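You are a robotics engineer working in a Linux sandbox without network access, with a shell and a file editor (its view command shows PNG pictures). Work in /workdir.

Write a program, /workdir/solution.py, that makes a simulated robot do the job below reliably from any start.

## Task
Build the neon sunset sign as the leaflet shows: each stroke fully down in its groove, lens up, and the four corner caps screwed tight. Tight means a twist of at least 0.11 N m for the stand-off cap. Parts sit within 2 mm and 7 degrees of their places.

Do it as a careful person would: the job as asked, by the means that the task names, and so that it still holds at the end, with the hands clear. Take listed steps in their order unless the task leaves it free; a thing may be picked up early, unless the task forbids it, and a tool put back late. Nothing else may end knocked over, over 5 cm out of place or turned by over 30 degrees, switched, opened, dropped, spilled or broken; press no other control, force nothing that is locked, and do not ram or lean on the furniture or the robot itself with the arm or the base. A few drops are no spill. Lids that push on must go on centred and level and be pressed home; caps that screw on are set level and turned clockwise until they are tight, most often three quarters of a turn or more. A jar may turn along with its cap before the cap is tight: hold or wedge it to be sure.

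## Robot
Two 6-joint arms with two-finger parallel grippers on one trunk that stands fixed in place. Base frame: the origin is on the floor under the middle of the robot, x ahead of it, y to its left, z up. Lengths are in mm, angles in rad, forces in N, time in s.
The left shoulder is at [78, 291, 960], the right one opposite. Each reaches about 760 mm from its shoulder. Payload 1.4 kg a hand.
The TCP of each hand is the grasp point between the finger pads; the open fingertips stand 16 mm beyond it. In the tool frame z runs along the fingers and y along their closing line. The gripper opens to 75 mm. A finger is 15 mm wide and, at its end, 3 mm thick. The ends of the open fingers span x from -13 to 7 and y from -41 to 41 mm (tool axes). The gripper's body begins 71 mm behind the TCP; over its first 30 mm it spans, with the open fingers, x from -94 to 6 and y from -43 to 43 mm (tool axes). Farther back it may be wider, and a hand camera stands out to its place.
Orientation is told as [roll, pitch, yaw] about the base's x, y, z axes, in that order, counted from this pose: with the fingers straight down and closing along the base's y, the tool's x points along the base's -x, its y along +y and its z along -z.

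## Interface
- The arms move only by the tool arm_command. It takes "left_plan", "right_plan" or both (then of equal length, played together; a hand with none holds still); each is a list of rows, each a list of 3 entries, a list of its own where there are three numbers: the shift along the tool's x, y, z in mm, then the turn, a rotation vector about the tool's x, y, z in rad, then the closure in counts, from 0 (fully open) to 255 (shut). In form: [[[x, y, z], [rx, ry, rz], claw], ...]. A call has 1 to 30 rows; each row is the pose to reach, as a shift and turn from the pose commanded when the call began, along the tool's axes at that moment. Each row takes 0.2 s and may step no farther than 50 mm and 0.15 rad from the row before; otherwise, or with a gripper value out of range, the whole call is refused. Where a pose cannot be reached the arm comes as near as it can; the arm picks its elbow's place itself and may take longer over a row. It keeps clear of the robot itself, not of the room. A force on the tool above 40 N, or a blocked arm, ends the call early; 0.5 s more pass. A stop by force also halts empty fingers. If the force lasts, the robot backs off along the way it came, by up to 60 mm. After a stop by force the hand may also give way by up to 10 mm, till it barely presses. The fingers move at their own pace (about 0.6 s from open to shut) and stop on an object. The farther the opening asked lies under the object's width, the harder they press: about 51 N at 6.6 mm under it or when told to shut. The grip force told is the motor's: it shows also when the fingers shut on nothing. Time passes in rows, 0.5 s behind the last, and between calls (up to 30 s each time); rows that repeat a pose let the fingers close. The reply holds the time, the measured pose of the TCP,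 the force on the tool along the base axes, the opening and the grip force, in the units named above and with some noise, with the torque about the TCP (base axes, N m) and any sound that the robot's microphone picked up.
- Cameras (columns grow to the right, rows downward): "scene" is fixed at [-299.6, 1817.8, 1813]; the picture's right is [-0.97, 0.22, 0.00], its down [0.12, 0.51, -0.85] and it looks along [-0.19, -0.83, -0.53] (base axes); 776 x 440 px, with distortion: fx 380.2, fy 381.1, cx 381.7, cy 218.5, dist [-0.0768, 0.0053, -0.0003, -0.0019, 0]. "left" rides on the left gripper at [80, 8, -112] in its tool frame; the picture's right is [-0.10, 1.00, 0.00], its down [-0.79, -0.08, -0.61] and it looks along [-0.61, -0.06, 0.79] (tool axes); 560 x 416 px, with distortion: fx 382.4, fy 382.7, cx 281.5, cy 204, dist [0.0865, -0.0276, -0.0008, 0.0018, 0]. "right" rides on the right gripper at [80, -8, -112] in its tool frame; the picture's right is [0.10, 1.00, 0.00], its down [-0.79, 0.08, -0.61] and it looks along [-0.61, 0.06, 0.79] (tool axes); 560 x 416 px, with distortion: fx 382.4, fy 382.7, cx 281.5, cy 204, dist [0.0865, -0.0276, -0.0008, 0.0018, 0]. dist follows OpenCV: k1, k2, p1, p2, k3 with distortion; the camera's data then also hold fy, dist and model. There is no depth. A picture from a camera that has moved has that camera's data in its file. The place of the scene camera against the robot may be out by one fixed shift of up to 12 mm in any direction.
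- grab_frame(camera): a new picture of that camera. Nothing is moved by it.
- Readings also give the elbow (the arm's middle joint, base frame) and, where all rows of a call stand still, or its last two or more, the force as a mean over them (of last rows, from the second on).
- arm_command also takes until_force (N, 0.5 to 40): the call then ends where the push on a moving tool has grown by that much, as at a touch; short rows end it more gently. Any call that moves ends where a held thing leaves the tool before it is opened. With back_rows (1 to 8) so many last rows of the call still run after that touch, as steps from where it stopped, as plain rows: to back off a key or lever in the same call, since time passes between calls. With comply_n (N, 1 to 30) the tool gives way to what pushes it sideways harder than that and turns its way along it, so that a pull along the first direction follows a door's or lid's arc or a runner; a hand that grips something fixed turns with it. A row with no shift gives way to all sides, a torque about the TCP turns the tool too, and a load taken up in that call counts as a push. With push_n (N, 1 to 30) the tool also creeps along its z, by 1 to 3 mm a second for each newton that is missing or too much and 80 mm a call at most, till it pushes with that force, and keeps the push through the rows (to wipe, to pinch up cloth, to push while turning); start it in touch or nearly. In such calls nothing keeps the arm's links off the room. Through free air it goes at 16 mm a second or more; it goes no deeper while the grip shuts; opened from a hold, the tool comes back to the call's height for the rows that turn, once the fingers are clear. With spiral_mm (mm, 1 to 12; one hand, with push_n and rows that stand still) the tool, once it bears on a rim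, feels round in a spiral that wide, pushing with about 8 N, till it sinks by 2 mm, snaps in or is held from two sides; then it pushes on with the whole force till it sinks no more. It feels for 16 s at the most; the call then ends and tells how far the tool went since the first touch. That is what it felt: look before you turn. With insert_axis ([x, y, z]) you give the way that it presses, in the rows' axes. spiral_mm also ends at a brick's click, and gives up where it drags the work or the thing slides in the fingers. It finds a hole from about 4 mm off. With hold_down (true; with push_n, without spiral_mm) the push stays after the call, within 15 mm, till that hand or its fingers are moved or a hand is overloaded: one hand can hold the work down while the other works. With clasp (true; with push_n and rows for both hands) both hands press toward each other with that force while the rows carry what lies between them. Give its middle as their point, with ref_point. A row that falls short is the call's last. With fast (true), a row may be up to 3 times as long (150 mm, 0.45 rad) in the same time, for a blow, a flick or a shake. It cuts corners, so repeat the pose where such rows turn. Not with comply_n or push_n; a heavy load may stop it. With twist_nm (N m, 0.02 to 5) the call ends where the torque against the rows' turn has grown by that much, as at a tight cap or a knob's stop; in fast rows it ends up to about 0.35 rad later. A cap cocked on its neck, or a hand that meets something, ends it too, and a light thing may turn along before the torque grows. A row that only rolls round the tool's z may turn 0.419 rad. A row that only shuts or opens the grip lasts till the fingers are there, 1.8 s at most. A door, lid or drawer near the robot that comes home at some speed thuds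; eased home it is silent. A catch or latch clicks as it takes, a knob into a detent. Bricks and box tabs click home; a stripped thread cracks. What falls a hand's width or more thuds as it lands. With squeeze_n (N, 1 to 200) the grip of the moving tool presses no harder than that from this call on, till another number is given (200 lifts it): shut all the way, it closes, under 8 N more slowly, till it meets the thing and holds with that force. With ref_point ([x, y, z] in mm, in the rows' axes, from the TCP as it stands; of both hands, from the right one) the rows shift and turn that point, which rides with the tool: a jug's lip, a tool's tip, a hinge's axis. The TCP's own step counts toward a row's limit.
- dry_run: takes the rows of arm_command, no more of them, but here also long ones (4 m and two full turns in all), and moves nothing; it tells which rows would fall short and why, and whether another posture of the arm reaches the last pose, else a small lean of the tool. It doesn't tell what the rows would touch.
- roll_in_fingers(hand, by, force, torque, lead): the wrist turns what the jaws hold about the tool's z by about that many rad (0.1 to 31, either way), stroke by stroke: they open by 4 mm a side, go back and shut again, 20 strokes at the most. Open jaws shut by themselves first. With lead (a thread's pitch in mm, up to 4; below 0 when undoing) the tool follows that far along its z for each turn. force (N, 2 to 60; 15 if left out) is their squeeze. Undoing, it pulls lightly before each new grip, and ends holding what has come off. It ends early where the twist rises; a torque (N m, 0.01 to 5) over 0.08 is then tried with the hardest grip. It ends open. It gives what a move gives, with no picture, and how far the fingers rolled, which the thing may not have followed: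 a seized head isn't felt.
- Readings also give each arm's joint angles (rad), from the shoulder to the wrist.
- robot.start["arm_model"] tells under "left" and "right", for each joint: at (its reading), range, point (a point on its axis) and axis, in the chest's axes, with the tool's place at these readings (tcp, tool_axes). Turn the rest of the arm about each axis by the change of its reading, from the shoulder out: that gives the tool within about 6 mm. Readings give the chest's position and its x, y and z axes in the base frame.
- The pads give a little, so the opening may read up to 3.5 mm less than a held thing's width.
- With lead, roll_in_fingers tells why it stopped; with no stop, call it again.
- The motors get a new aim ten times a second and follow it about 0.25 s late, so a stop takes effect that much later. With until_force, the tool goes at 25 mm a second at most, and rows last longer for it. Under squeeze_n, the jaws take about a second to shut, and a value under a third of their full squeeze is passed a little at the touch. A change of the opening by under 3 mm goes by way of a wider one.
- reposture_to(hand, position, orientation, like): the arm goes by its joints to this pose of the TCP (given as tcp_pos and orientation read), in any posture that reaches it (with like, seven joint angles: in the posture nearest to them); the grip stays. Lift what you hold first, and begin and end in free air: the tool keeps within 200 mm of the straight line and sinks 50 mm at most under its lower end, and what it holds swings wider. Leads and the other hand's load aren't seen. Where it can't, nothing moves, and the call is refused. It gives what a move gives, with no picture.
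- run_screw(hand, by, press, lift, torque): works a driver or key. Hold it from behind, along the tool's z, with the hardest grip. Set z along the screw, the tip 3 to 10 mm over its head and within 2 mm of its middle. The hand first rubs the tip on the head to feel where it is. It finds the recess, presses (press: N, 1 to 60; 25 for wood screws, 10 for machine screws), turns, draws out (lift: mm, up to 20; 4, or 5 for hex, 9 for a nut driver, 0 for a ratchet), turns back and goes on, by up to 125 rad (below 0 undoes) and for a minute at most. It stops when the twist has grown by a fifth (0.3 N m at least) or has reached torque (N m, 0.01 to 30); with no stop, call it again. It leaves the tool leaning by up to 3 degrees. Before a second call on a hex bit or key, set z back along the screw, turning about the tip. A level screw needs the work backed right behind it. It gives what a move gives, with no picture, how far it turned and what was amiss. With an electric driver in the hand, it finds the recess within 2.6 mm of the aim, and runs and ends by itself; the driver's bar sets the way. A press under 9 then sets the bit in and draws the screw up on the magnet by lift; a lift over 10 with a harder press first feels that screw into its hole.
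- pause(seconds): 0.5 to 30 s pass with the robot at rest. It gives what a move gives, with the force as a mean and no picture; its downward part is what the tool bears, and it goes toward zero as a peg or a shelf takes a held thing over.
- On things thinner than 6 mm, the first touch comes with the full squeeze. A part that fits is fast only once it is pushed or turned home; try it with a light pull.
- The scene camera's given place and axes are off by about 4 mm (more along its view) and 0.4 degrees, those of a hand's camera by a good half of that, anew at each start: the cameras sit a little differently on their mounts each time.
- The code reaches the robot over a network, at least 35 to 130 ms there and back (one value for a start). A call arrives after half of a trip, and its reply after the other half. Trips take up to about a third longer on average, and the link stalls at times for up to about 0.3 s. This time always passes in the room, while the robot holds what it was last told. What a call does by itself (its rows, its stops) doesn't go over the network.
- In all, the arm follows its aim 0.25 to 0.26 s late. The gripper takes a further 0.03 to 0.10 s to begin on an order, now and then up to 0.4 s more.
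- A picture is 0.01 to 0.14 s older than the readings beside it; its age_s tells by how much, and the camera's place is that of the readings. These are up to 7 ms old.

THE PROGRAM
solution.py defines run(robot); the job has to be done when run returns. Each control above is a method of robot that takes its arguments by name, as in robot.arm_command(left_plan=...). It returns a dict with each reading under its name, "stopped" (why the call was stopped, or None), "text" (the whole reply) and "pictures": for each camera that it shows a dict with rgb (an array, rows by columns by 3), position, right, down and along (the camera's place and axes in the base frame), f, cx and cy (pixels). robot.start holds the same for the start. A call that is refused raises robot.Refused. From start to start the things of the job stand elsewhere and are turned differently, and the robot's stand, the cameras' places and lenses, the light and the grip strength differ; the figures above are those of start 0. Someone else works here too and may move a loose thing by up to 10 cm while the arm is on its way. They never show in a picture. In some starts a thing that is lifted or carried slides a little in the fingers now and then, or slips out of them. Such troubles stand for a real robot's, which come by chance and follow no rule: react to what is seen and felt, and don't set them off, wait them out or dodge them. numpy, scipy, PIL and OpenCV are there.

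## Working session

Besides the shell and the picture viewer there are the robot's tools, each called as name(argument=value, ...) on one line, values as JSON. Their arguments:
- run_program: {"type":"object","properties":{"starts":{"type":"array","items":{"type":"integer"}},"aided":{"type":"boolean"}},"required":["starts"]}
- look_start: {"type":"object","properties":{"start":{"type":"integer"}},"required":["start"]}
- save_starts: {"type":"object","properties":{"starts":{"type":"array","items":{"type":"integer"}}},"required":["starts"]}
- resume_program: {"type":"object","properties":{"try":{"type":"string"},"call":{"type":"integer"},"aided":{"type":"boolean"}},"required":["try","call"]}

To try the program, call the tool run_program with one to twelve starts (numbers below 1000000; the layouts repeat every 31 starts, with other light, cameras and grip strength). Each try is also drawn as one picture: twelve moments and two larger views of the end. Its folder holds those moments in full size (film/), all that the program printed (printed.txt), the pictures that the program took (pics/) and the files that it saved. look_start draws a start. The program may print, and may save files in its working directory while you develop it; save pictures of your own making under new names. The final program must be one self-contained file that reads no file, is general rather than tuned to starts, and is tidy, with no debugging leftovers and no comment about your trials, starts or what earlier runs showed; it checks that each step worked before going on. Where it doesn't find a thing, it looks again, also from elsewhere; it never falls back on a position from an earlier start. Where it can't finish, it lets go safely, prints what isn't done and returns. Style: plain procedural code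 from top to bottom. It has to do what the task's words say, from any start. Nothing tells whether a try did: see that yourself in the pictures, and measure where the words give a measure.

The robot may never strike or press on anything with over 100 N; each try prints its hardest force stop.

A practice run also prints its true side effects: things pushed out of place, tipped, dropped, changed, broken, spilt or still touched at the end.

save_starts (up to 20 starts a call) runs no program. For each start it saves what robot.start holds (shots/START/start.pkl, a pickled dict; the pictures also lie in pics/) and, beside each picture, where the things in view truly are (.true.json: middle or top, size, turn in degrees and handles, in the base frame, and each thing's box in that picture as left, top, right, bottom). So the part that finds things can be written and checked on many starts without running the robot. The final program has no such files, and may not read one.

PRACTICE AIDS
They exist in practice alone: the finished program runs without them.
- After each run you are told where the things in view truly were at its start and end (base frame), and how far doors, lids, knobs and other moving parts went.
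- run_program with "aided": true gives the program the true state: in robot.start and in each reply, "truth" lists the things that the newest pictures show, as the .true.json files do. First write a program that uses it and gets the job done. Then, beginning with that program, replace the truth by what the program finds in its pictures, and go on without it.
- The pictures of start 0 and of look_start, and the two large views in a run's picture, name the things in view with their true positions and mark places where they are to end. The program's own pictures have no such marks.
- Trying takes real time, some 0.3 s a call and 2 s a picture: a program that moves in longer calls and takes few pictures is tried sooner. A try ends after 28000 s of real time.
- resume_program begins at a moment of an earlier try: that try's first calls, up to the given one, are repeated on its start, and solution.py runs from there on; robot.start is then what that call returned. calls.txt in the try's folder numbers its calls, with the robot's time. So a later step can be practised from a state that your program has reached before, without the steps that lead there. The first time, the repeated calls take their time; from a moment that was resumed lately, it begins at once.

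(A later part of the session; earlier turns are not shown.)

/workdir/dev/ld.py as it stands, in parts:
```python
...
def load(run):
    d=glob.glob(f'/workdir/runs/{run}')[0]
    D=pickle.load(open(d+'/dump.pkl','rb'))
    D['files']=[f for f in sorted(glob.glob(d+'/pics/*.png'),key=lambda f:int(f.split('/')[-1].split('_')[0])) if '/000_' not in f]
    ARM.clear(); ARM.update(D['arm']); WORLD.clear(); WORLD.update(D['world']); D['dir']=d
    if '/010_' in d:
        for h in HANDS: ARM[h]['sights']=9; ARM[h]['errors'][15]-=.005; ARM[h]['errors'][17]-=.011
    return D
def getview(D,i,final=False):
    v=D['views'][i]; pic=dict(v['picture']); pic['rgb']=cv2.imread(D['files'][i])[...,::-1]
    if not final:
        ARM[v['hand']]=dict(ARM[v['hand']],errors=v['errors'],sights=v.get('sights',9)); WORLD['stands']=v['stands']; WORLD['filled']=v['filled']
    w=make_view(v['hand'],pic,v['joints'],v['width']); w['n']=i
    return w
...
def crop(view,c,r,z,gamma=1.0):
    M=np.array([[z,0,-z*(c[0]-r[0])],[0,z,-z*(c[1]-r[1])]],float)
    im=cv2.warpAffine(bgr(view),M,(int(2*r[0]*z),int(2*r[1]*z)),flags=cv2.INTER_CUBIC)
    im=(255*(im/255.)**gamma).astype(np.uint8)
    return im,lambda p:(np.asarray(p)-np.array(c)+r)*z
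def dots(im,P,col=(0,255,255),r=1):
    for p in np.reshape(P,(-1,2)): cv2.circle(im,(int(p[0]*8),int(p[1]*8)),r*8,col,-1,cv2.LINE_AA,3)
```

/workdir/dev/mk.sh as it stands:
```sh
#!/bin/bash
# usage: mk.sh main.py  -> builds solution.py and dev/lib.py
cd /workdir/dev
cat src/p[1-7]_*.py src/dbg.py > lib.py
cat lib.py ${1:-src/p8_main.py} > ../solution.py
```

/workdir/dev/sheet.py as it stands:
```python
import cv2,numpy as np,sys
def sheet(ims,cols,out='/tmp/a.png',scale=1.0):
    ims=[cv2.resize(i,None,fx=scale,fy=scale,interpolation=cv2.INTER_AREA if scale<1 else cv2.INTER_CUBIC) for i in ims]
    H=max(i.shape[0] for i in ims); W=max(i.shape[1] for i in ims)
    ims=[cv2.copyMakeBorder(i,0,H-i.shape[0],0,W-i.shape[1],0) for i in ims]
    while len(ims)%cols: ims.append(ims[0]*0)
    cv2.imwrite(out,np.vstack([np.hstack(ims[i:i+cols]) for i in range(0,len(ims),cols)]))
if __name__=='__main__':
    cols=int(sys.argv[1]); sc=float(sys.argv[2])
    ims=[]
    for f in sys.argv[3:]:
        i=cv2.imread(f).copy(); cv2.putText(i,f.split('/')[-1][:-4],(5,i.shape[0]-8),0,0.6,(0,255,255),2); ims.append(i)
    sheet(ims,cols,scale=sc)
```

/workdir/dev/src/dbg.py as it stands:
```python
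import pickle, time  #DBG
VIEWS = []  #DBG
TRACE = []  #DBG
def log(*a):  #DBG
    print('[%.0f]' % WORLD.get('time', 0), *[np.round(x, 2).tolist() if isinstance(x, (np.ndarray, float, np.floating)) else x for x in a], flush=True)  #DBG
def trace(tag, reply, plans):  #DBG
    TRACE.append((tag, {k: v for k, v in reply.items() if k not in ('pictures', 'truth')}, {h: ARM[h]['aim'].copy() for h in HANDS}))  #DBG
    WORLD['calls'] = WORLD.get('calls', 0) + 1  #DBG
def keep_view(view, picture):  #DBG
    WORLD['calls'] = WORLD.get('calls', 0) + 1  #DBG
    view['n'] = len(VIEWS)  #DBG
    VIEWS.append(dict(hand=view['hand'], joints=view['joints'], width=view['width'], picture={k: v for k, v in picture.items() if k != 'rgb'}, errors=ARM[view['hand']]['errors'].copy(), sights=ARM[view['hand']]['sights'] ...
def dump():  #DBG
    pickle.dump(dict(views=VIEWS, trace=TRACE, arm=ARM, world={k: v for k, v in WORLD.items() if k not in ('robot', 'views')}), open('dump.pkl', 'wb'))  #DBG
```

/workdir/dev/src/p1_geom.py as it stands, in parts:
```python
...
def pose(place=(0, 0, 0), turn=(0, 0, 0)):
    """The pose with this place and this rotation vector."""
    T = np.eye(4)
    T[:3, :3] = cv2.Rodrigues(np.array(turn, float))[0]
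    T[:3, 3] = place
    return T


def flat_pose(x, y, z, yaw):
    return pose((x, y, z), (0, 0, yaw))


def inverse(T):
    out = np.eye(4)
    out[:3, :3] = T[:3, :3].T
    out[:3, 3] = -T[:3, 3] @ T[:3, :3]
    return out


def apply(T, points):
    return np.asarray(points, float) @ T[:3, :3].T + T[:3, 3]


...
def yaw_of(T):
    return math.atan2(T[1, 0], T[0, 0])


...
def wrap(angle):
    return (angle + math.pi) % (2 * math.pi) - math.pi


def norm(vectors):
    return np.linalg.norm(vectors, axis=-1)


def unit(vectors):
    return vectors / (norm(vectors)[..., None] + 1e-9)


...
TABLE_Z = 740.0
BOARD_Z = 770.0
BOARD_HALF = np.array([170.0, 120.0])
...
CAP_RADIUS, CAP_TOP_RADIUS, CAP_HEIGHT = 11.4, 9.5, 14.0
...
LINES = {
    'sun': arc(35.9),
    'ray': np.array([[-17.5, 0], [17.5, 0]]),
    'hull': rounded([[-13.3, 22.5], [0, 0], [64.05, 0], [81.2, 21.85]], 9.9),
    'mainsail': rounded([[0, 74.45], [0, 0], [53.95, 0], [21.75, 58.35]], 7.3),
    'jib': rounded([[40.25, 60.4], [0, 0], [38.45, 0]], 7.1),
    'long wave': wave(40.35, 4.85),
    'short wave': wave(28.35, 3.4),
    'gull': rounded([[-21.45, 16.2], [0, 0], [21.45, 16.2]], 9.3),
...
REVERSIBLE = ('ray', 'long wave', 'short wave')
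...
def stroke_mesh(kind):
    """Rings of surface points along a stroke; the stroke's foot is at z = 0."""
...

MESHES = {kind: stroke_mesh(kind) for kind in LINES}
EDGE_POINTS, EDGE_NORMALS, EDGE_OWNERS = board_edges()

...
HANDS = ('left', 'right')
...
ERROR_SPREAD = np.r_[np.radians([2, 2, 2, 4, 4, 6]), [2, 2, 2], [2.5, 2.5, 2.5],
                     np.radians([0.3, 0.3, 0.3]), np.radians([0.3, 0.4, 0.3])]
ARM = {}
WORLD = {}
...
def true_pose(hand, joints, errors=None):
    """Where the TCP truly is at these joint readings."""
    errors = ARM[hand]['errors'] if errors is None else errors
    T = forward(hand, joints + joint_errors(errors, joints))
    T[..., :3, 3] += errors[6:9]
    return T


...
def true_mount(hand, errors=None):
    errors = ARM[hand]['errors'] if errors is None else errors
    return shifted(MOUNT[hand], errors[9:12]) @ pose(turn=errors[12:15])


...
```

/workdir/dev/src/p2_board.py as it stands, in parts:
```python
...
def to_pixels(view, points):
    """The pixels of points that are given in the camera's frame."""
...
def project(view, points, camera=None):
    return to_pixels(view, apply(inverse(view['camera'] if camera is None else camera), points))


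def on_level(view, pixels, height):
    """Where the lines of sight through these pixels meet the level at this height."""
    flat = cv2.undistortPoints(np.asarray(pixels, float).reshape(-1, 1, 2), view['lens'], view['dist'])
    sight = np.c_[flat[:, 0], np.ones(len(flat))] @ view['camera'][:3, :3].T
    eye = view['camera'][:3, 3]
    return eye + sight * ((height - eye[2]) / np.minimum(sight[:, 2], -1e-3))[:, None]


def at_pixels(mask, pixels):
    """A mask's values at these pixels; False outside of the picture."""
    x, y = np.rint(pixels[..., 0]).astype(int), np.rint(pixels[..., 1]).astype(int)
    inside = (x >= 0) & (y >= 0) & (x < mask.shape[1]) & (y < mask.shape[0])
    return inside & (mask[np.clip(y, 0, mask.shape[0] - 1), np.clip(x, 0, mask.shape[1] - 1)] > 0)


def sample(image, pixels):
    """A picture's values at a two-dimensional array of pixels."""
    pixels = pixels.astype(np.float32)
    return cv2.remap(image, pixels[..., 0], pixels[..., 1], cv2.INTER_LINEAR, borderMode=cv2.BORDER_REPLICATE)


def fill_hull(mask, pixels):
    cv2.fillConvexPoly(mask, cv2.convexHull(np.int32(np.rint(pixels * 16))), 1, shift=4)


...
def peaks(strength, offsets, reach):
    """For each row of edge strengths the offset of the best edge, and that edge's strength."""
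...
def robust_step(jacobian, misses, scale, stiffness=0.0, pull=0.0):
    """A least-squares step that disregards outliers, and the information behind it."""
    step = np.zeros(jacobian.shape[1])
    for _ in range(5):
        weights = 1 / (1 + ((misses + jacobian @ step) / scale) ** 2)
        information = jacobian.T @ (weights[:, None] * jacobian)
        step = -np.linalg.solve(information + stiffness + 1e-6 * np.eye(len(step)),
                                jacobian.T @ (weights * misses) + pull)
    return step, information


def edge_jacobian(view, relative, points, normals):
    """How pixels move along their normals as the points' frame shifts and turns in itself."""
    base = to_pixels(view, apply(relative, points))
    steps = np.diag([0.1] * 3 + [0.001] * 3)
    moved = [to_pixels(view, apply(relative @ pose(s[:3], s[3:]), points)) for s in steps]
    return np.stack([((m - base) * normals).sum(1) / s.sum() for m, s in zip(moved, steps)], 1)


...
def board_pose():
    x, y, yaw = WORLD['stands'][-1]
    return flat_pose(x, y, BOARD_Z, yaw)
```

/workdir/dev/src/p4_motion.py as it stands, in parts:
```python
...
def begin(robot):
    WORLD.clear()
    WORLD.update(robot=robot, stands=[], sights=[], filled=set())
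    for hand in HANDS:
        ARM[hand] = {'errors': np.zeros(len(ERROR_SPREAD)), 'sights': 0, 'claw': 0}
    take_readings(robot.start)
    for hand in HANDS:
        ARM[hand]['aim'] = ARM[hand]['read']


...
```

View /tmp/a.png

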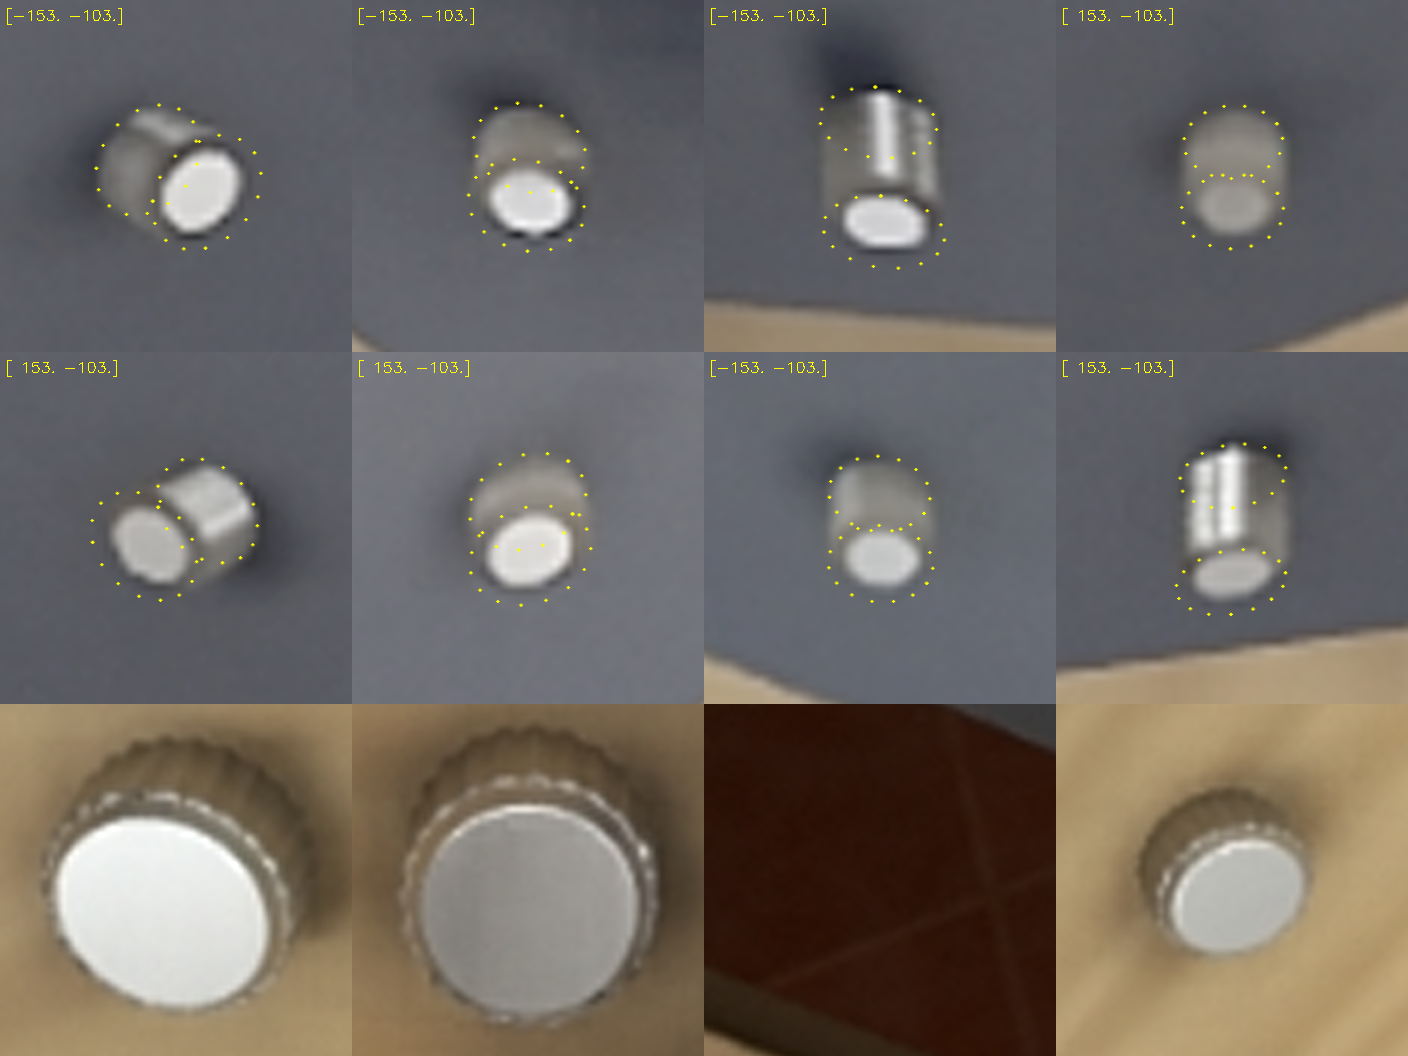

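```bash
cd /workdir/dev; cat > src/p3_parts.py <<'EOF'

# ---------------------------------------------------------------- colours

COLOUR_OF = {'sun': 'orange', 'ray': 'yellow', 'hull': 'red', 'mainsail': 'white', 'jib': 'pink',
             'long wave': 'blue', 'short wave': 'green', 'gull': 'white', 'cap': 'white'}

# Each colour's log ratios of red to green and of green to blue, less those of the table's wood.
HUES = [('wood', 0, 0), ('wood', 0.05, 0.1), ('yellow', 0.02, 0.65), ('yellow', 0.07, 1.3),
        ('orange', 0.45, 0.45), ('orange', 0.62, 0.85), ('red', 0.85, -0.2), ('red', 1.1, -0.08),
        ('pink', 0.45, -0.58), ('pink', 0.62, -0.58), ('blue', -0.62, -0.74), ('blue', -0.82, -0.82),
        ('green', -0.85, 0.06), ('green', -1.08, 0.18), ('white', -0.16, -0.26),
        ('other', -0.27, -0.62), ('other', -1.3, -0.4)]
COLOURS = sorted({name for name, *_ in HUES})


def hue_table():
    a, b = np.meshgrid(np.arange(-100, 101) / 50, np.arange(-100, 101) / 50, indexing='ij')
    nearest = np.argmin([np.hypot(a - hue_a, b - hue_b) for _, hue_a, hue_b in HUES], 0)
    return np.array([COLOURS.index(name) for name, *_ in HUES], np.uint8)[nearest]


HUE_TABLE = hue_table()


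def log_ratios(image):
    logs = np.log(image + 2)
    return logs[..., 0] - logs[..., 1], logs[..., 1] - logs[..., 2]


def learn_wood(hand, rgb):
    """Takes the table's colour, as this hand's camera shows it, from a picture with enough of it."""
    image = cv2.blur(rgb.astype(np.float32), (3, 3))
    a, b = log_ratios(image)
    wood = (image[..., 1] > 70) & (a > 0.05) & (a < 0.35) & (b > 0.2) & (b < 0.55)
    if wood.mean() > 0.2:
        ARM[hand]['wood'] = np.median(image[wood], 0)


def colour_mask(view, colour):
    if 'colours' not in view:
        wood = ARM[view['hand']]['wood']
        a, b = (np.clip(np.rint((ratio - own) * 50), -100, 100).astype(int) + 100
                for ratio, own in zip(log_ratios(view['smooth']), log_ratios(wood)))
        bright = view['smooth'].max(2) > 0.3 * wood.max()
        view['colours'] = np.where(bright, HUE_TABLE[a, b], COLOURS.index('other'))
    return np.uint8(view['colours'] == COLOURS.index(colour))


# ---------------------------------------------------------------- outlines

def stroke_creases(mesh):
    """Points on a stroke's mesh edges, their directions, and the normals of the faces beside them."""
    around = np.roll(mesh, -1, 1) - mesh
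    along = np.diff(mesh, axis=0)
    faces = unit(np.cross(along, around[:-1]))
    creases = [np.dstack([mesh[:-1] + along / 2, unit(along), faces, np.roll(faces, 1, 1)]).reshape(-1, 12)]
    for end, outward in ((0, -unit(along[0].mean(0))), (-1, unit(along[-1].mean(0)))):
        for corner, edge, face in zip(mesh[end], around[end], faces[end]):
            count = max(1, round(norm(edge) / 1.6))
            creases += [np.r_[corner + edge * (k + 0.5) / count, unit(edge), face, outward] for k in range(count)]
    return np.vstack(creases).reshape(-1, 4, 3)


def cap_creases():
    """The rim of a cap's bright top, in the form of a stroke's creases."""
    angles = np.linspace(0, 2 * math.pi, 40, endpoint=False)
    out = np.c_[np.cos(angles), np.sin(angles), np.zeros(40)]
    up = np.tile([0, 0, 1.0], (40, 1))
    return np.stack([CAP_TOP_RADIUS * out + CAP_HEIGHT * up, np.cross(up, out),
                     up + 0.01 * out, 0.01 * out - up], 1)


CREASES = {kind: stroke_creases(mesh) for kind, mesh in MESHES.items() if kind != 'cap'}
CREASES['cap'] = cap_creases()


def silhouette(view, kind, T, margin=0):
    """The pixels that a thing covers at the pose T."""
    mask = np.zeros(view['free'].shape, np.uint8)
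    points = apply(inverse(view['camera']) @ T, MESHES[kind])
    if points[..., 2].min() > 20:
        pixels = to_pixels(view, points)
        for near, far in zip(pixels, pixels[1:]):
            fill_hull(mask, np.vstack([near, far]))
    return cv2.dilate(mask, np.ones((2 * margin + 1,) * 2, np.uint8)) if margin else mask


def measure_thing(view, kind, relative, reach, free):
    """A thing's outline in the picture: its points, pixel normals and how far off they lie."""
    points, directions, one, other = CREASES[kind].transpose(1, 0, 2)
    sight = inverse(relative)[:3, 3] - points
    pixels = to_pixels(view, apply(relative, points))
    seen = (((one * sight).sum(1) > 0) != ((other * sight).sum(1) > 0)) & at_pixels(free, pixels)
    if seen.sum() < 8:
        return None
    points, pixels, outward = points[seen], pixels[seen], unit(one + other)[seen]
    tangents = to_pixels(view, apply(relative, points + 0.5 * directions[seen])) - pixels
    normals = unit(tangents[:, ::-1] * [1, -1])
    normals *= np.sign(((to_pixels(view, apply(relative, points + 0.5 * outward)) - pixels) * normals).sum(1))[:, None]
    offsets = np.arange(-reach - 3, reach + 3.01, 0.5)
    places = pixels[:, None] + normals[:, None] * offsets[:, None]
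    profile = sample(view['smooth'], places)
    own = sample(colour_mask(view, COLOUR_OF[kind]).astype(np.float32), places)
    change, inside = profile[:, 5:-3] - profile[:, 3:-5], unit(profile[:, :-8])
    # A change of shade counts for less than a change of hue.
    shade = (change * inside).sum(2) * (0.2 if COLOUR_OF[kind] == 'white' else 0.9) ** 0.5
    strength = np.sqrt(np.maximum((change ** 2).sum(2) - shade ** 2, 0))
    if kind == 'cap':
        bluish = profile[..., 2] - 0.4 * profile[..., 0]
        strength = np.maximum(bluish[:, 3:-5] - bluish[:, 5:-3], 0) * (0.1 + own[:, :-8])
    else:
        strength *= cv2.blur(np.clip(own[:, :-8] - own[:, 8:], 0, 1), (3, 1))
    off, strength = peaks(strength, offsets[4:-4], reach)
    found = (strength > 3) & at_pixels(free, pixels + normals * off[:, None])
    return points[found], normals[found], off[found], seen.sum()


def stiffness_about(T, frame, spread):
    """How firmly the pose T is believed in, from its spread along and about another frame's axes."""
    relative = inverse(frame) @ T
    carry = np.zeros((6, 6))
    carry[:3, :3] = carry[3:, 3:] = relative[:3, :3]
    carry[:3, 3:] = np.cross(np.eye(3), relative[:3, 3]) @ relative[:3, :3]
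    return carry.T @ np.diag(1 / np.square(spread)) @ carry


LYING_FLAT = np.diag(1 / np.square([30, 30, 0.05, 0.002, 0.002, 1.0]))


def fit_thing(view, kind, T, stiffness=LYING_FLAT, reaches=(6, 4, 3, 2), free=None):
    """Refines a thing's pose by its outline; None where it isn't seen."""
    free = view['free'] if free is None else free
    relative, moved = inverse(view['camera']) @ T, np.zeros(6)
    for reach in reaches:
        edges = measure_thing(view, kind, relative, reach, free)
        if edges is None or len(edges[0]) < 8:
            return None
        points, normals, off, tried = edges
        jacobian = edge_jacobian(view, relative, points, normals)
        step, information = robust_step(jacobian, -off, reach / 3, stiffness, stiffness @ moved)
        relative, moved = relative @ pose(step[:3], step[3:]), moved + step
    hits = int((np.abs(jacobian @ step - off) < 1.0).sum())
    return {'kind': kind, 'pose': view['camera'] @ relative, 'hits': hits, 'share': hits / tried,
            'information': information}


def overlap(view, kind, T, free=None):
    """How well a thing's silhouette and the patch of its colour agree, and how much of it is in sight."""
    free = view['free'] if free is None else free
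    if kind == 'cap':
        whole = np.zeros(free.shape, np.uint8)
        fill_hull(whole, project(view, apply(T, CREASES['cap'][:, 0])))
    else:
        whole = silhouette(view, kind, T)
    own = colour_mask(view, COLOUR_OF[kind]) & free
    near = own & cv2.dilate(whole, np.ones((13, 13), np.uint8))
    return ((whole & own).sum() / max(((whole & free) | near).sum(), 1), (whole & free).sum() / max(whole.sum(), 1))


# ---------------------------------------------------------------- finding loose things

CELL = 1.5


def flat_guesses(view, kind, middle, level):
    """The likeliest upright poses of a stroke whose colour shows round this place."""
    run = np.arange(-66, 67) * CELL
    x, y = np.meshgrid(middle[0] + run, middle[1] + run)
    pixels = project(view, np.dstack([x, y, np.full_like(x, level + 8)]))
    votes = at_pixels(view['free'], pixels) * (2.0 * at_pixels(colour_mask(view, COLOUR_OF[kind]), pixels) - 1)
    eye = view['camera'][:3, 3]
    parallax = (middle[:2] - eye[:2]) / (eye[2] - level - 8)
    half = min(52, int((norm(MESHES[kind][..., :2]).max() + 8 * norm(parallax)) / CELL) + 3)
    guesses = []
    for yaw in np.radians(np.arange(0, 180 if kind in REVERSIBLE else 360, 8)):
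        line = apply(pose(turn=(0, 0, yaw)), MESHES[kind][:, 5])[:, :2]
        template = np.zeros((2 * half + 1,) * 2, np.float32)
        cv2.polylines(template, [np.int32(((line + parallax * z) / CELL + half) * 8) for z in (-6, -2, 1, 4)],
                      False, 1, 4, shift=3)
        _, score, _, (col, row) = cv2.minMaxLoc(cv2.matchTemplate(np.float32(votes), template, cv2.TM_CCORR))
        guesses.append((score / template.sum(), score, x[0, col + half], y[row + half, 0], yaw))
    guesses.sort(key=lambda guess: -guess[1])
    best = guesses[:1] + [guess for guess in guesses if abs(wrap(guess[4] - guesses[0][4])) > 0.3][:1]
    return [flat_pose(x, y, level, yaw) for share, _, x, y, yaw in best if share > 0.2]


def patches(view, colour, level):
    """The middles and lengths, on a level, of the patches of a colour that are of a part's size."""
    mask = cv2.morphologyEx(colour_mask(view, colour) & view['free'], cv2.MORPH_OPEN, np.ones((3, 3), np.uint8))
    count, labels, stats, _ = cv2.connectedComponentsWithStats(mask)
    found = []
    for label in np.nonzero(stats[1:, cv2.CC_STAT_AREA] >= 30)[0] + 1:
        points = on_level(view, np.argwhere(labels == label)[::3, ::-1], level + 8)
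        middle, length = points.mean(0), np.ptp(points, axis=0).max()
        sight = middle - view['camera'][:3, 3]
        if 8 < length < 150 and norm(sight) < 600 and norm(sight[:2]) < -1.7 * sight[2]:
            found.append((middle, length))
    return found


def find_things(view, kinds, level=TABLE_Z, where=lambda place: True):
    """The things of these kinds that stand upright on a level in this view."""
    found = []
    for colour in sorted({COLOUR_OF[kind] for kind in kinds}):
        for middle, length in patches(view, colour, level):
            fits = []
            for kind in kinds:
                if COLOUR_OF[kind] != colour or not where(middle) or kind == 'cap' and length > 40:
                    continue
                if kind == 'cap':
                    guesses = [flat_pose(*on_level(view, project(view, middle), level + CAP_HEIGHT)[0, :2], level, 0)]
                else:
                    guesses = flat_guesses(view, kind, middle, level)
                fits += filter(None, [fit_thing(view, kind, guess) for guess in guesses])
            for fit in fits:
                fit['match'], fit['sight'] = overlap(view, fit['kind'], fit['pose'])
                fit['score'] = fit['match'] * fit['share'] * fit['sight'] ** 0.3
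            best = max(fits, key=lambda fit: fit['score'], default=None)
            if best and best['score'] > 0.25:
                found.append(best)
    return found
EOF
python - <<'EOF'
s=open('src/p1_geom.py').read()
s=s.replace("""MESHES = {kind: stroke_mesh(kind) for kind in LINES}
""","""def cap_mesh():
    angles = np.linspace(0, 2 * math.pi, 16, endpoint=False)
    return np.array([np.c_[CAP_RADIUS * np.cos(angles), CAP_RADIUS * np.sin(angles), np.full(16, z)]
                     for z in (0, CAP_HEIGHT - 1)])


MESHES = {**{kind: stroke_mesh(kind) for kind in LINES}, 'cap': cap_mesh()}
""")
open('src/p1_geom.py','w').write(s)
s=open('src/p4_motion.py').read()
s=s.replace("""'claw': 0}
""","""'claw': 0,
                     'wood': np.array([166.0, 138.0, 99.0])}
        if hand in robot.start['pictures']:
            learn_wood(hand, robot.start['pictures'][hand]['rgb'])
""");open('src/p4_motion.py','w').write(s)
s=open('ld.py').read()
s=s.replace("ARM[h]['sights']=9;","ARM[h]['sights']=9; learn_wood(h,cv2.imread(d+'/pics/000_'+h+'.png')[...,::-1]);")
s+='''
def draw(im,v,kind,T,f=lambda p:p,col=(0,255,255),r=1):
    rel=inverse(v['camera'])@T; p,d,a,b=CREASES[kind].transpose(1,0,2); s=inverse(rel)[:3,3]-p
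    dots(im,f(to_pixels(v,apply(rel,p[((a*s).sum(1)>0)!=((b*s).sum(1)>0)]))),col,r)
KN={'neon sun':'sun','neon ray':'ray','neon hull':'hull','neon mainsail':'mainsail','neon jib':'jib','long neon wave':'long wave','short neon wave':'short wave','neon gull':'gull','stand-off cap':'cap'}
def truth(s):
    th={}
    for c in ['scene','left','right']:
        for t in json.load(open(f'/workdir/shots/{int(s)%31}/pics/000_{c}.true.json'))['things']: th[(t['name'],tuple(t['centre']))]=t
    return list(th.values())
'''
open('ld.py','w').write(s)
EOF
./mk.sh x_survey.py; cat > t6.py <<'EOF'
from ld import *
import sys,time
r=sys.argv[1]
D=load('010_start'+r); B=board_pose(); al=[]; t0=time.time()
for i in range(len(D['views'])):
    v=getview(D,i,True)
    def off_board(p): return (np.abs(apply(inverse(B),on_level(v,project(v,p),BOARD_Z)[0])[:2])>BOARD_HALF).any()
    for f in find_things(v,list(COLOUR_OF),where=off_board): f['i']=i; f['d']=norm(f['pose'][:3,3]-v['camera'][:3,3]); al.append(f)
print('time/view',(time.time()-t0)/34)
gs=[]
for f in sorted(al,key=lambda f:-f['score']):
    for g in gs:
        if norm(g[0]['pose'][:2,3]-f['pose'][:2,3])<20: g.append(f); break
    else: gs.append([f])
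for g in sorted(gs,key=lambda g:g[0]['kind']):
    T=g[0]['pose']; print(g[0]['kind'],T[:2,3].round(),'m%.2f s%.2f'%(g[0]['match'],g[0]['share']),'|',*['%s%d:%.2f(%.1f,%.1f,%.0f)'%('' if f['kind']==g[0]['kind'] else f['kind'].upper(),f['i'],f['score'],*(f['pose']-T)[:2,3],np.degrees(wrap(2*(yaw_of(f['pose'])-yaw_of(T)))/2)) for f in g[:7]])
EOF
python t6.py 24
```

```text
time/view 0.22071285107556513
cap [ 285. -314.] m0.82 s1.00 | 27:0.82(0.0,0.0,0) 26:0.82(1.4,1.9,0)
cap [306. 126.] m0.82 s1.00 | 0:0.82(0.0,0.0,0) 9:0.82(-3.0,1.2,-3) 8:0.82(0.3,-3.2,-3) 14:0.81(-2.2,1.4,1) 17:0.81(-0.7,-1.6,-2) 26:0.69(-3.4,-11.0,-3)
cap [ 420. -325.] m0.81 s1.00 | 32:0.81(0.0,0.0,0) 33:0.81(0.9,0.0,-2) 21:0.79(1.3,-0.2,-6) 27:0.75(-4.4,-2.2,-5) 31:0.73(0.5,0.2,-6) 26:0.73(-2.4,-0.4,-5) 23:0.69(0.8,1.7,-3)
cap [641. -52.] m0.80 s0.88 | 17:0.70(0.0,0.0,0) 29:0.65(1.5,-4.4,0) 30:0.63(2.5,-2.6,1) 6:0.63(0.8,0.1,-0) 12:0.58(-6.2,11.6,0) 18:0.41(0.6,-6.7,-0)
cap [591. 123.] m0.72 s0.54 | 16:0.36(0.0,0.0,0)
ray [ 512. -336.] m0.79 s0.48 | 31:0.36(0.0,0.0,0)
```

```bash
cd /workdir/dev; sed -i 's/faces = unit(np.cross(along, around\[:-1\]))/faces = unit(np.cross(around[:-1], along))/' src/p3_parts.py; ./mk.sh x_survey.py; python t6.py 24;  python t6.py 17
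```

```text
time/view 0.23310523874619427
cap [ 285. -314.] m0.82 s1.00 | 27:0.82(0.0,0.0,0) 26:0.82(1.4,1.9,0)
cap [306. 126.] m0.82 s1.00 | 0:0.82(0.0,0.0,0) 9:0.82(-3.0,1.2,-3) 8:0.82(0.3,-3.2,-3) 14:0.81(-2.2,1.4,1) 17:0.81(-0.7,-1.6,-2) 26:0.69(-3.4,-11.0,-3)
cap [ 420. -325.] m0.81 s1.00 | 32:0.81(0.0,0.0,0) 33:0.81(0.9,0.0,-2) 21:0.79(1.3,-0.2,-6) 27:0.75(-4.4,-2.2,-5) 31:0.73(0.5,0.2,-6) 26:0.73(-2.4,-0.4,-5) 23:0.69(0.8,1.7,-3)
cap [641. -52.] m0.80 s0.88 | 17:0.70(0.0,0.0,0) 29:0.65(1.5,-4.4,0) 30:0.63(2.5,-2.6,1) 6:0.63(0.8,0.1,-0) 12:0.58(-6.2,11.6,0) 18:0.41(0.6,-6.7,-0)
gull [395. 112.] m0.87 s0.92 | 8:0.80(0.0,0.0,0) 14:0.80(-4.1,4.5,-1) 26:0.74(-3.7,-1.7,-3) 17:0.72(-1.7,3.2,-2) 0:0.68(-1.3,3.1,-2)
gull [293. -76.] m0.90 s0.89 | 0:0.80(0.0,0.0,0) 0:0.77(0.0,-0.0,-0) 17:0.69(0.9,-0.3,-1) 25:0.62(0.2,2.2,-0) 9:0.49(-1.8,2.2,4) 31:0.48(1.1,-0.8,-0) 26:0.28(2.2,-1.7,0)
gull [ 498. -251.] m0.64 s0.50 | 28:0.32(0.0,0.0,0)
hull [ 720. -488.] m0.87 s0.93 | 29:0.81(0.0,0.0,0)
jib [ 406. -485.] m0.93 s0.97 | 28:0.90(0.0,0.0,0) 26:0.69(-2.4,2.0,-0) 32:0.60(-0.0,1.9,0) 33:0.56(1.3,1.7,1)
long wave [482. 158.] m0.78 s1.00 | 13:0.77(0.0,0.0,0) 12:0.74(-2.9,2.1,-0) 0:0.74(0.3,-2.1,-0) 30:0.72(2.5,-0.8,0) 14:0.55(-2.8,-1.1,-0) 16:0.42(-6.2,1.9,-1) 15:0.41(-6.2,2.1,-1)
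long wave [552. 240.] m0.78 s1.00 | 0:0.77(0.0,0.0,0) 13:0.76(-0.1,1.9,-0) 11:0.71(-9.9,3.6,-1) 10:0.71(-13.5,3.0,-1) 12:0.68(-3.9,3.3,-0) 30:0.65(2.6,2.0,-0) 15:0.61(-7.6,1.5,-0)
long wave [ 656. -397.] m0.76 s0.97 | 29:0.73(0.0,0.0,0) 28:0.72(-3.4,2.4,0)
mainsail [625. 115.] m0.92 s0.75 | 13:0.69(0.0,0.0,0) 0:0.64(0.4,-2.5,0) 12:0.61(-5.0,3.4,0) 30:0.51(4.0,-1.5,-1) 30:0.51(4.0,-1.5,-1) GULL16:0.38(-15.3,-3.1,-22) 29:0.30(-2.5,-5.7,4)
mainsail [752.  16.] m0.91 s0.76 | 0:0.49(0.0,0.0,0)
ray [ 405. -409.] m0.95 s1.00 | 32:0.95(0.0,0.0,0) 26:0.94(-1.8,-0.0,-1) 33:0.93(0.9,-0.1,0) 27:0.91(-2.9,-1.8,-1) 28:0.91(0.0,-1.5,-0)
ray [ 506. -335.] m0.95 s1.00 | 32:0.95(0.0,0.0,0) 21:0.94(1.7,-0.9,1) 29:0.92(2.7,-2.1,0) 26:0.92(-2.0,-0.8,-1) 28:0.91(-0.4,-1.4,0) 31:0.91(0.7,-0.4,-2) 24:0.90(1.4,1.2,-2)
ray [432.  88.] m0.94 s1.00 | 14:0.94(0.0,0.0,0) 8:0.93(5.0,-5.7,-1) 12:0.92(0.2,3.7,-0) 0:0.91(3.0,-1.9,-1) 13:0.91(3.2,0.4,-1) 1:0.90(3.4,-2.6,0) 4:0.89(3.7,-2.1,1)
ray [388. 183.] m0.93 s1.00 | 14:0.93(0.0,0.0,0) 0:0.93(2.8,-0.8,-0) 8:0.92(3.7,-3.9,0) 17:0.90(2.1,-0.6,-1) 15:0.85(-2.2,2.6,-1) 16:0.82(-2.2,2.2,-2)
ray [ 671. -248.] m0.92 s1.00 | 30:0.92(0.0,0.0,0) 23:0.92(-5.0,0.4,-0) 1:0.89(-2.4,0.3,-1) 28:0.88(-7.3,-2.0,-0) 17:0.82(-4.7,0.7,-2)
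short wave [298. 212.] m0.92 s1.00 | 14:0.92(0.0,0.0,0) 8:0.87(2.7,-3.5,0) 17:0.84(1.0,-0.1,0) 9:0.68(-0.4,0.1,0) 10:0.68(-5.7,2.8,1) 9:0.66(-0.4,0.1,0)
short wave [ 307. -475.] m0.80 s1.00 | 26:0.79(0.0,0.0,0) 27:0.49(-1.5,-1.9,-1)
sun [624. 352.] m0.89 s0.98 | 12:0.87(0.0,0.0,0) 11:0.82(-6.0,-0.3,-1) 15:0.73(-3.6,-2.3,-1) 9:0.67(1.2,-1.6,-0) 10:0.64(-9.2,-0.1,-0)
time/view 0.22340121689964743
cap [338.  97.] m0.86 s1.00 | 9:0.86(0.0,0.0,0) 0:0.85(4.4,-1.6,2) 8:0.84(4.1,-4.4,-1) 17:0.79(4.0,-3.1,-1) 14:0.73(1.7,0.5,-0) 26:0.61(-0.9,-11.1,-1)
cap [331. -18.] m0.85 s1.00 | 1:0.85(0.0,0.0,0) 25:0.84(-4.2,-3.1,-2) 26:0.84(-7.5,-8.7,-2) 0:0.82(-3.2,-1.2,-0) 9:0.81(-7.8,1.5,-1) 17:0.77(-2.8,-2.9,-2) 31:0.76(-4.8,-5.7,-1)
cap [ 316. -108.] m0.83 s1.00 | 0:0.83(0.0,0.0,0) 26:0.81(-3.6,-6.4,-2) 18:0.78(2.2,-2.5,-3) 31:0.78(-1.1,-3.8,-1) 25:0.78(-0.3,-1.9,-2) 17:0.77(1.1,-1.9,0) 9:0.66(-5.0,3.7,-1)
cap [ 286. -156.] m0.82 s1.00 | 26:0.82(0.0,0.0,0) 0:0.81(2.9,5.7,2) 25:0.79(3.1,3.8,1) 31:0.79(2.2,2.2,4)
gull [398. 225.] m0.94 s0.85 | 16:0.79(0.0,0.0,0) 10:0.79(-5.2,1.8,-2) 15:0.75(-0.6,0.6,0) 0:0.69(5.3,-2.0,0) 17:0.61(4.4,-0.4,1) 14:0.61(2.3,-0.8,-0)
gull [ 324. -424.] m0.88 s0.89 | 26:0.78(0.0,0.0,0) 27:0.76(-3.2,1.1,2)
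gull [ 462. -167.] m0.70 s0.60 | 30:0.41(0.0,0.0,0) 30:0.39(-0.1,0.3,1) 30:0.37(-0.1,0.3,1) 21:0.31(-3.5,-3.9,-2)
hull [ 700. -408.] m0.85 s0.92 | 29:0.78(0.0,0.0,0) 28:0.69(-3.0,2.3,0)
jib [ 545. -332.] m0.92 s1.00 | 28:0.92(0.0,0.0,0) 29:0.84(2.4,-1.1,-0) 32:0.81(-0.2,0.7,0) 26:0.74(-1.9,-1.2,0) 33:0.72(0.5,0.6,-1) 33:0.72(0.5,0.6,-1) 27:0.70(-7.7,-0.8,-0)
long wave [485. 350.] m0.78 s1.00 | 12:0.77(0.0,0.0,0) 11:0.75(-3.9,-0.1,-1) 9:0.67(-0.9,-3.0,-0) 10:0.64(-8.2,-1.0,-0) 15:0.58(-3.5,-1.5,-0)
long wave [305. 298.] m0.72 s0.94 | 9:0.68(0.0,0.0,0) 10:0.58(-5.0,2.0,0) 17:0.57(0.8,1.1,1)
long wave [ 399. -313.] m0.81 s0.81 | 32:0.65(0.0,0.0,0) 33:0.64(1.0,0.6,-0) 26:0.62(-0.6,-1.2,-1) 27:0.56(-4.2,-0.5,-1) 31:0.44(0.3,-0.3,-0)
mainsail [514. 218.] m0.93 s0.95 | 13:0.88(0.0,0.0,0) 0:0.80(-0.4,-1.8,-0) 12:0.68(-3.0,1.8,-0) 14:0.56(-3.3,-1.3,-2) 11:0.55(-8.1,0.6,2) 14:0.54(-3.4,-1.2,-2) 16:0.50(-6.6,1.4,-0)
mainsail [ 541. -526.] m0.93 s0.53 | 32:0.45(0.0,0.0,0) 33:0.41(15.0,0.2,0)
ray [400. 349.] m0.94 s1.00 | 16:0.94(0.0,0.0,0) 9:0.90(0.9,-1.1,0) 10:0.88(-5.2,0.9,0) 15:0.87(-0.6,0.5,0)
ray [305. 169.] m0.95 s0.98 | 14:0.94(0.0,0.0,0) 8:0.92(2.5,-3.8,-0) 17:0.90(1.4,-1.1,0) 9:0.86(-1.1,-0.2,-0)
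ray [ 436. -447.] m0.93 s1.00 | 28:0.93(0.0,0.0,0) 32:0.91(-0.5,0.4,-1) 26:0.89(-2.6,-1.1,-0) 33:0.87(0.4,0.6,-1)
ray [ 283. -268.] m0.89 s1.00 | 26:0.89(0.0,0.0,0) 31:0.87(1.5,1.7,-0) 0:0.86(1.9,3.3,-1) 27:0.83(-2.3,0.7,0)
ray [ 774. -399.] m0.90 s0.98 | 29:0.89(0.0,0.0,0) 28:0.86(-3.6,1.8,1)
short wave [756. 183.] m0.89 s1.00 | 0:0.88(0.0,0.0,0) 13:0.86(0.9,2.7,1)
short wave [ 348. -230.] m0.86 s0.98 | 25:0.83(0.0,0.0,0) 0:0.82(-1.4,0.0,-1) 31:0.70(-2.0,-1.3,-1) 27:0.62(-6.1,-2.5,-1) 26:0.53(-4.0,-3.0,1)
sun [759. 271.] m0.92 s0.98 | 13:0.90(0.0,0.0,0) 11:0.76(-12.7,1.6,-2)
```

```bash
cd /workdir/dev; cat > t7.py <<'EOF'
from ld import *
D=load('010_start24'); B=board_pose(); ims=[]
for i,k in [(13,'long wave'),(13,'mainsail'),(14,'gull'),(14,'short wave'),(32,'ray'),(32,'cap'),(28,'jib'),(12,'sun')]:
    v=getview(D,i,True); f=max(find_things(v,[k]),key=lambda f:f['score']); T=f['pose']
    c=project(v,apply(T,[0,0,8])); r=max(np.abs(project(v,apply(T,MESHES[k]))-c).max()+8,20)
    im,g=crop(v,c,(r,r),200/r); 
    m=colour_mask(v,COLOUR_OF[k]); cs,_=cv2.findContours(cv2.resize(m,None,fx=4,fy=4,interpolation=0),cv2.RETR_LIST,cv2.CHAIN_APPROX_NONE)
    for q in cs: cv2.polylines(im,[np.int32(g((q[:,0]-1.5)/4))],True,(255,0,255),1)
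    draw(im,v,k,T,g,(0,255,0),2); ims.append(im)
    ff=fit_thing(v,k,T,np.diag(1/np.square([30,30,30,.002,.002,1]))); print(k,(ff['pose']-T)[:3,3].round(1),np.sqrt(np.diag(np.linalg.inv(ff['information'])))[:3].round(2))
sheet(ims,4)
EOF
rm /tmp/a.png; python t7.py
```

```text
long wave [ 1.2 -0.2 -2.4] [2.78 0.7  5.4 ]
mainsail [ 0.6 -0.1 -0.6] [1.44 1.5  2.18]
gull [ 0.  0. -0.] [1.62 1.59 2.24]
short wave [0. 0. 0.] [0.14 0.22 0.89]
ray [-0.2  0.3  0.5] [0.2  0.56 1.16]
cap [ 1.4 -0.  -3.5] [174.17  18.47 412.03]
jib [-0.2  0.2  0.8] [0.34 0.98 2.61]
sun [ 1.3  0.5 -1.6] [2.19 0.22 2.49]
```

View /tmp/a.png

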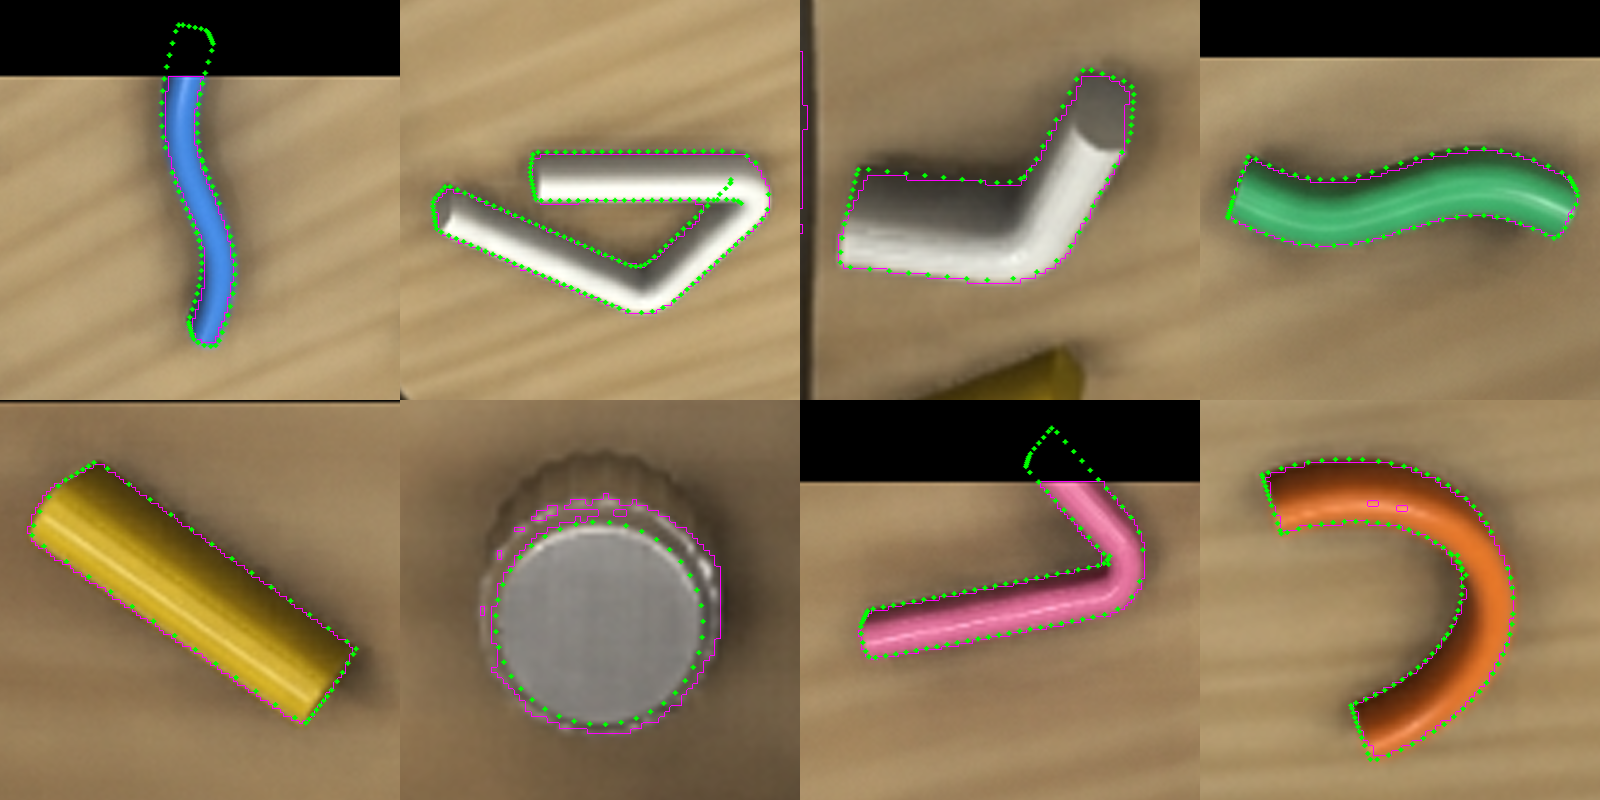

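```bash
cd /workdir/dev; cat > t8.py <<'EOF'
from ld import *
import sys,time,os
def collect(r):
    D=load('010_start'+r); B=board_pose(); al=[]
    if os.path.exists(f'/tmp/lm{r}.pkl'): return pickle.load(open(f'/tmp/lm{r}.pkl','rb'))
    for i in range(len(D['views'])):
        v=getview(D,i,True)
        def off_board(p): return (np.abs(apply(inverse(B),on_level(v,project(v,p),BOARD_Z)[0])[:2])>BOARD_HALF).any()
        for f in find_things(v,list(COLOUR_OF),where=off_board):
            if f['score']>0.62 and f['sight']>.9: f.update(i=i,hand=v['hand'],joints=v['joints'],c=apply(inverse(v['camera'])@f['pose'],[0,0,14 if f['kind']=='cap' else 8])); al.append(f)
    gs=[]
    for f in sorted(al,key=lambda f:-f['score']):
        for g in gs:
            if norm(g[0]['pose'][:2,3]-f['pose'][:2,3])<20 and g[0]['kind']==f['kind']: g.append(f); break
        else: gs.append([f])
    gs=[g for g in gs if len(g)>1]; pickle.dump(gs,open(f'/tmp/lm{r}.pkl','wb')); return gs
def fitall(gs,use,extra=None,ne=0):
    n=18+ne; sp=np.r_[ERROR_SPREAD,[0.01]*ne]
    S={h:{k:np.array([s[k] for s in WORLD['sights'] if s['hand']==h]) for k in WORLD['sights'][0]} for h in HANDS}
    O={h:[(j,f) for j,g in enumerate(gs) for f in g if f['hand']==h] for h in HANDS}
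    O={h:dict(j=np.array([j for j,f in o]),q=np.array([f['joints'] for j,f in o]),c=np.array([f['c'] for j,f in o]),z=np.array([754 if f['kind']=='cap' else 748 for j,f in o]),i=np.array([f['i'] for j,f in o])) for h,o in O.items()}
    def cam(h,q,e):
        if extra: return extra(h,q,e)
        return true_pose(h,q,e)@true_mount(h,e)
    def res(x,split=False):
        Bi=inverse(flat_pose(x[2*n],x[2*n+1],770,x[2*n+2]/200)); L=x[2*n+3:].reshape(-1,2); a=[];b=[]
        for k,h in enumerate(HANDS):
            e=x[k*n:(k+1)*n]*sp; s=S[h]; gap=Bi@cam(h,s['joints'],e)@s['relative']
            m=np.c_[gap[:,:3,3]-s['middle'],Rotation.from_matrix(gap[:,:3,:3]).as_rotvec()]
            a.append(m if split else np.einsum('nij,nj->ni',s['whiten'],m))
            o=O[h]; C=cam(h,o['q'],e); d=np.einsum('nij,nj->ni',C[:,:3,:3],o['c']); P=C[:,:3,3]+d*((o['z']-C[:,2,3])/d[:,2])[:,None]
            b.append((P[:,:2]-L[o['j']])*(1 if split else use/(norm(d)/300)[:,None]))
        if split: return np.vstack(a),np.vstack(b)
        return np.r_[x[:2*n],np.vstack(a).ravel(),np.vstack(b).ravel()]
    x0=np.r_[np.r_[ARM['left']['errors'],[0]*ne]/sp,np.r_[ARM['right']['errors'],[0]*ne]/sp,WORLD['stands'][0]*[1,1,200],np.ravel([g[0]['pose'][:2,3] for g in gs])]
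    x=least_squares(res,x0,max_nfev=10).x; a,b=res(x,True)
    print('use',use,'board',np.r_[a[:,:3].std(0),np.degrees(a[:,3:].std(0))].round(2),'marks',b.std(0).round(2),np.abs(b).max().round(1),'prior',(x[:2*n]**2).sum().round(1))
    return x,sp,O,b
if __name__=='__main__':
  for r in ['1','11','17','19','24']:
    gs=collect(r); fitall(gs,0.01); x,sp,O,b=fitall(gs,1); print(x[:36].reshape(2,18).round(1))
EOF
python t8.py
```

```text
use 0.01 board [0.69 0.47 0.63 0.08 0.1  0.14] marks [2.89 2.11] 9.3 prior 10.7
use 1 board [0.91 0.6  0.69 0.15 0.16 0.11] marks [1.56 0.93] 5.3 prior 21.6
[[ 1.2 -0.1  0.3 -0.5 -0.1 -0.4 -0.2 -0.1  0.1  0.   0.7  0.1  0.5  0.3
  -0.   0.8  0.6  0.1]
 [-1.1 -0.2  0.5  1.1  0.3  0.3  0.2  0.1 -2.2 -0.7  0.7  0.8 -0.6  0.2
   0.   1.3  2.2  1.3]]
use 0.01 board [0.6  0.51 0.4  0.05 0.1  0.11] marks [1.24 1.77] 5.4 prior 9.3
use 1 board [0.79 0.56 0.4  0.06 0.12 0.1 ] marks [0.81 1.07] 3.1 prior 11.2
[[-0.1  0.   0.1  0.7 -0.1 -0.1  0.   0.  -0.9 -0.7  0.7  1.3 -0.7 -0.2
  -0.4 -0.   1.  -0.2]
 [ 0.1 -0.1  0.2  0.5  0.1  0.1 -0.  -0.  -0.8  0.4 -1.6  0.  -0.2 -0.7
  -0.   0.7  0.5 -0.9]]
use 0.01 board [0.69 0.62 0.65 0.14 0.13 0.19] marks [2.32 1.61] 6.5 prior 9.7
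use 1 board [0.75 0.68 0.56 0.15 0.18 0.17] marks [1.31 1.08] 4.1 prior 15.7
[[-0.5 -0.2  0.5 -0.2 -0.2  0.1  0.1 -0.8 -0.5 -0.8 -0.7 -0.  -0.9 -0.1
   0.1  1.6  1.1 -0.2]
 [ 0.3 -0.2  0.1 -0.5  0.1 -0.5 -0.1  0.8 -0.1  1.5 -0.5 -0.9  0.1  0.5
   0.5  0.9  1.4  0.7]]
use 0.01 board [0.55 0.78 0.69 0.1  0.07 0.12] marks [2.55 2.84] 11.8 prior 12.1
use 1 board [0.62 1.07 0.56 0.22 0.09 0.11] marks [1.53 2.08] 10.9 prior 21.5
[[ 0.4 -0.5  1.   0.2  0.7 -0.8 -0.  -1.7 -0.8 -0.1  0.2 -0.7 -1.2  0.2
   0.2  1.3  1.3  0.2]
 [ 0.2 -0.3  0.4  0.5  0.3  0.5  0.   1.7 -1.7  0.7 -0.2  0.2 -0.7  0.1
   0.1  1.2  0.5  0.4]]
use 0.01 board [0.59 0.32 0.69 0.08 0.1  0.12] marks [2.4  1.71] 9.7 prior 14.4
use 1 board [0.74 0.53 0.68 0.11 0.16 0.1 ] marks [1.37 0.9 ] 6.7 prior 21.2
[[ 0.6 -0.2  0.6 -0.3 -0.1  0.4 -0.1 -0.6 -0.3  1.2 -0.1 -1.1 -0.7 -0.3
  -0.2  1.4  1.3  0.4]
 [-0.6 -0.4  0.7  0.5  0.2 -0.4  0.1  0.6 -0.6  1.7 -0.2 -1.8 -1.  -0.2
  -0.2  1.2  0.9  0.9]]
```

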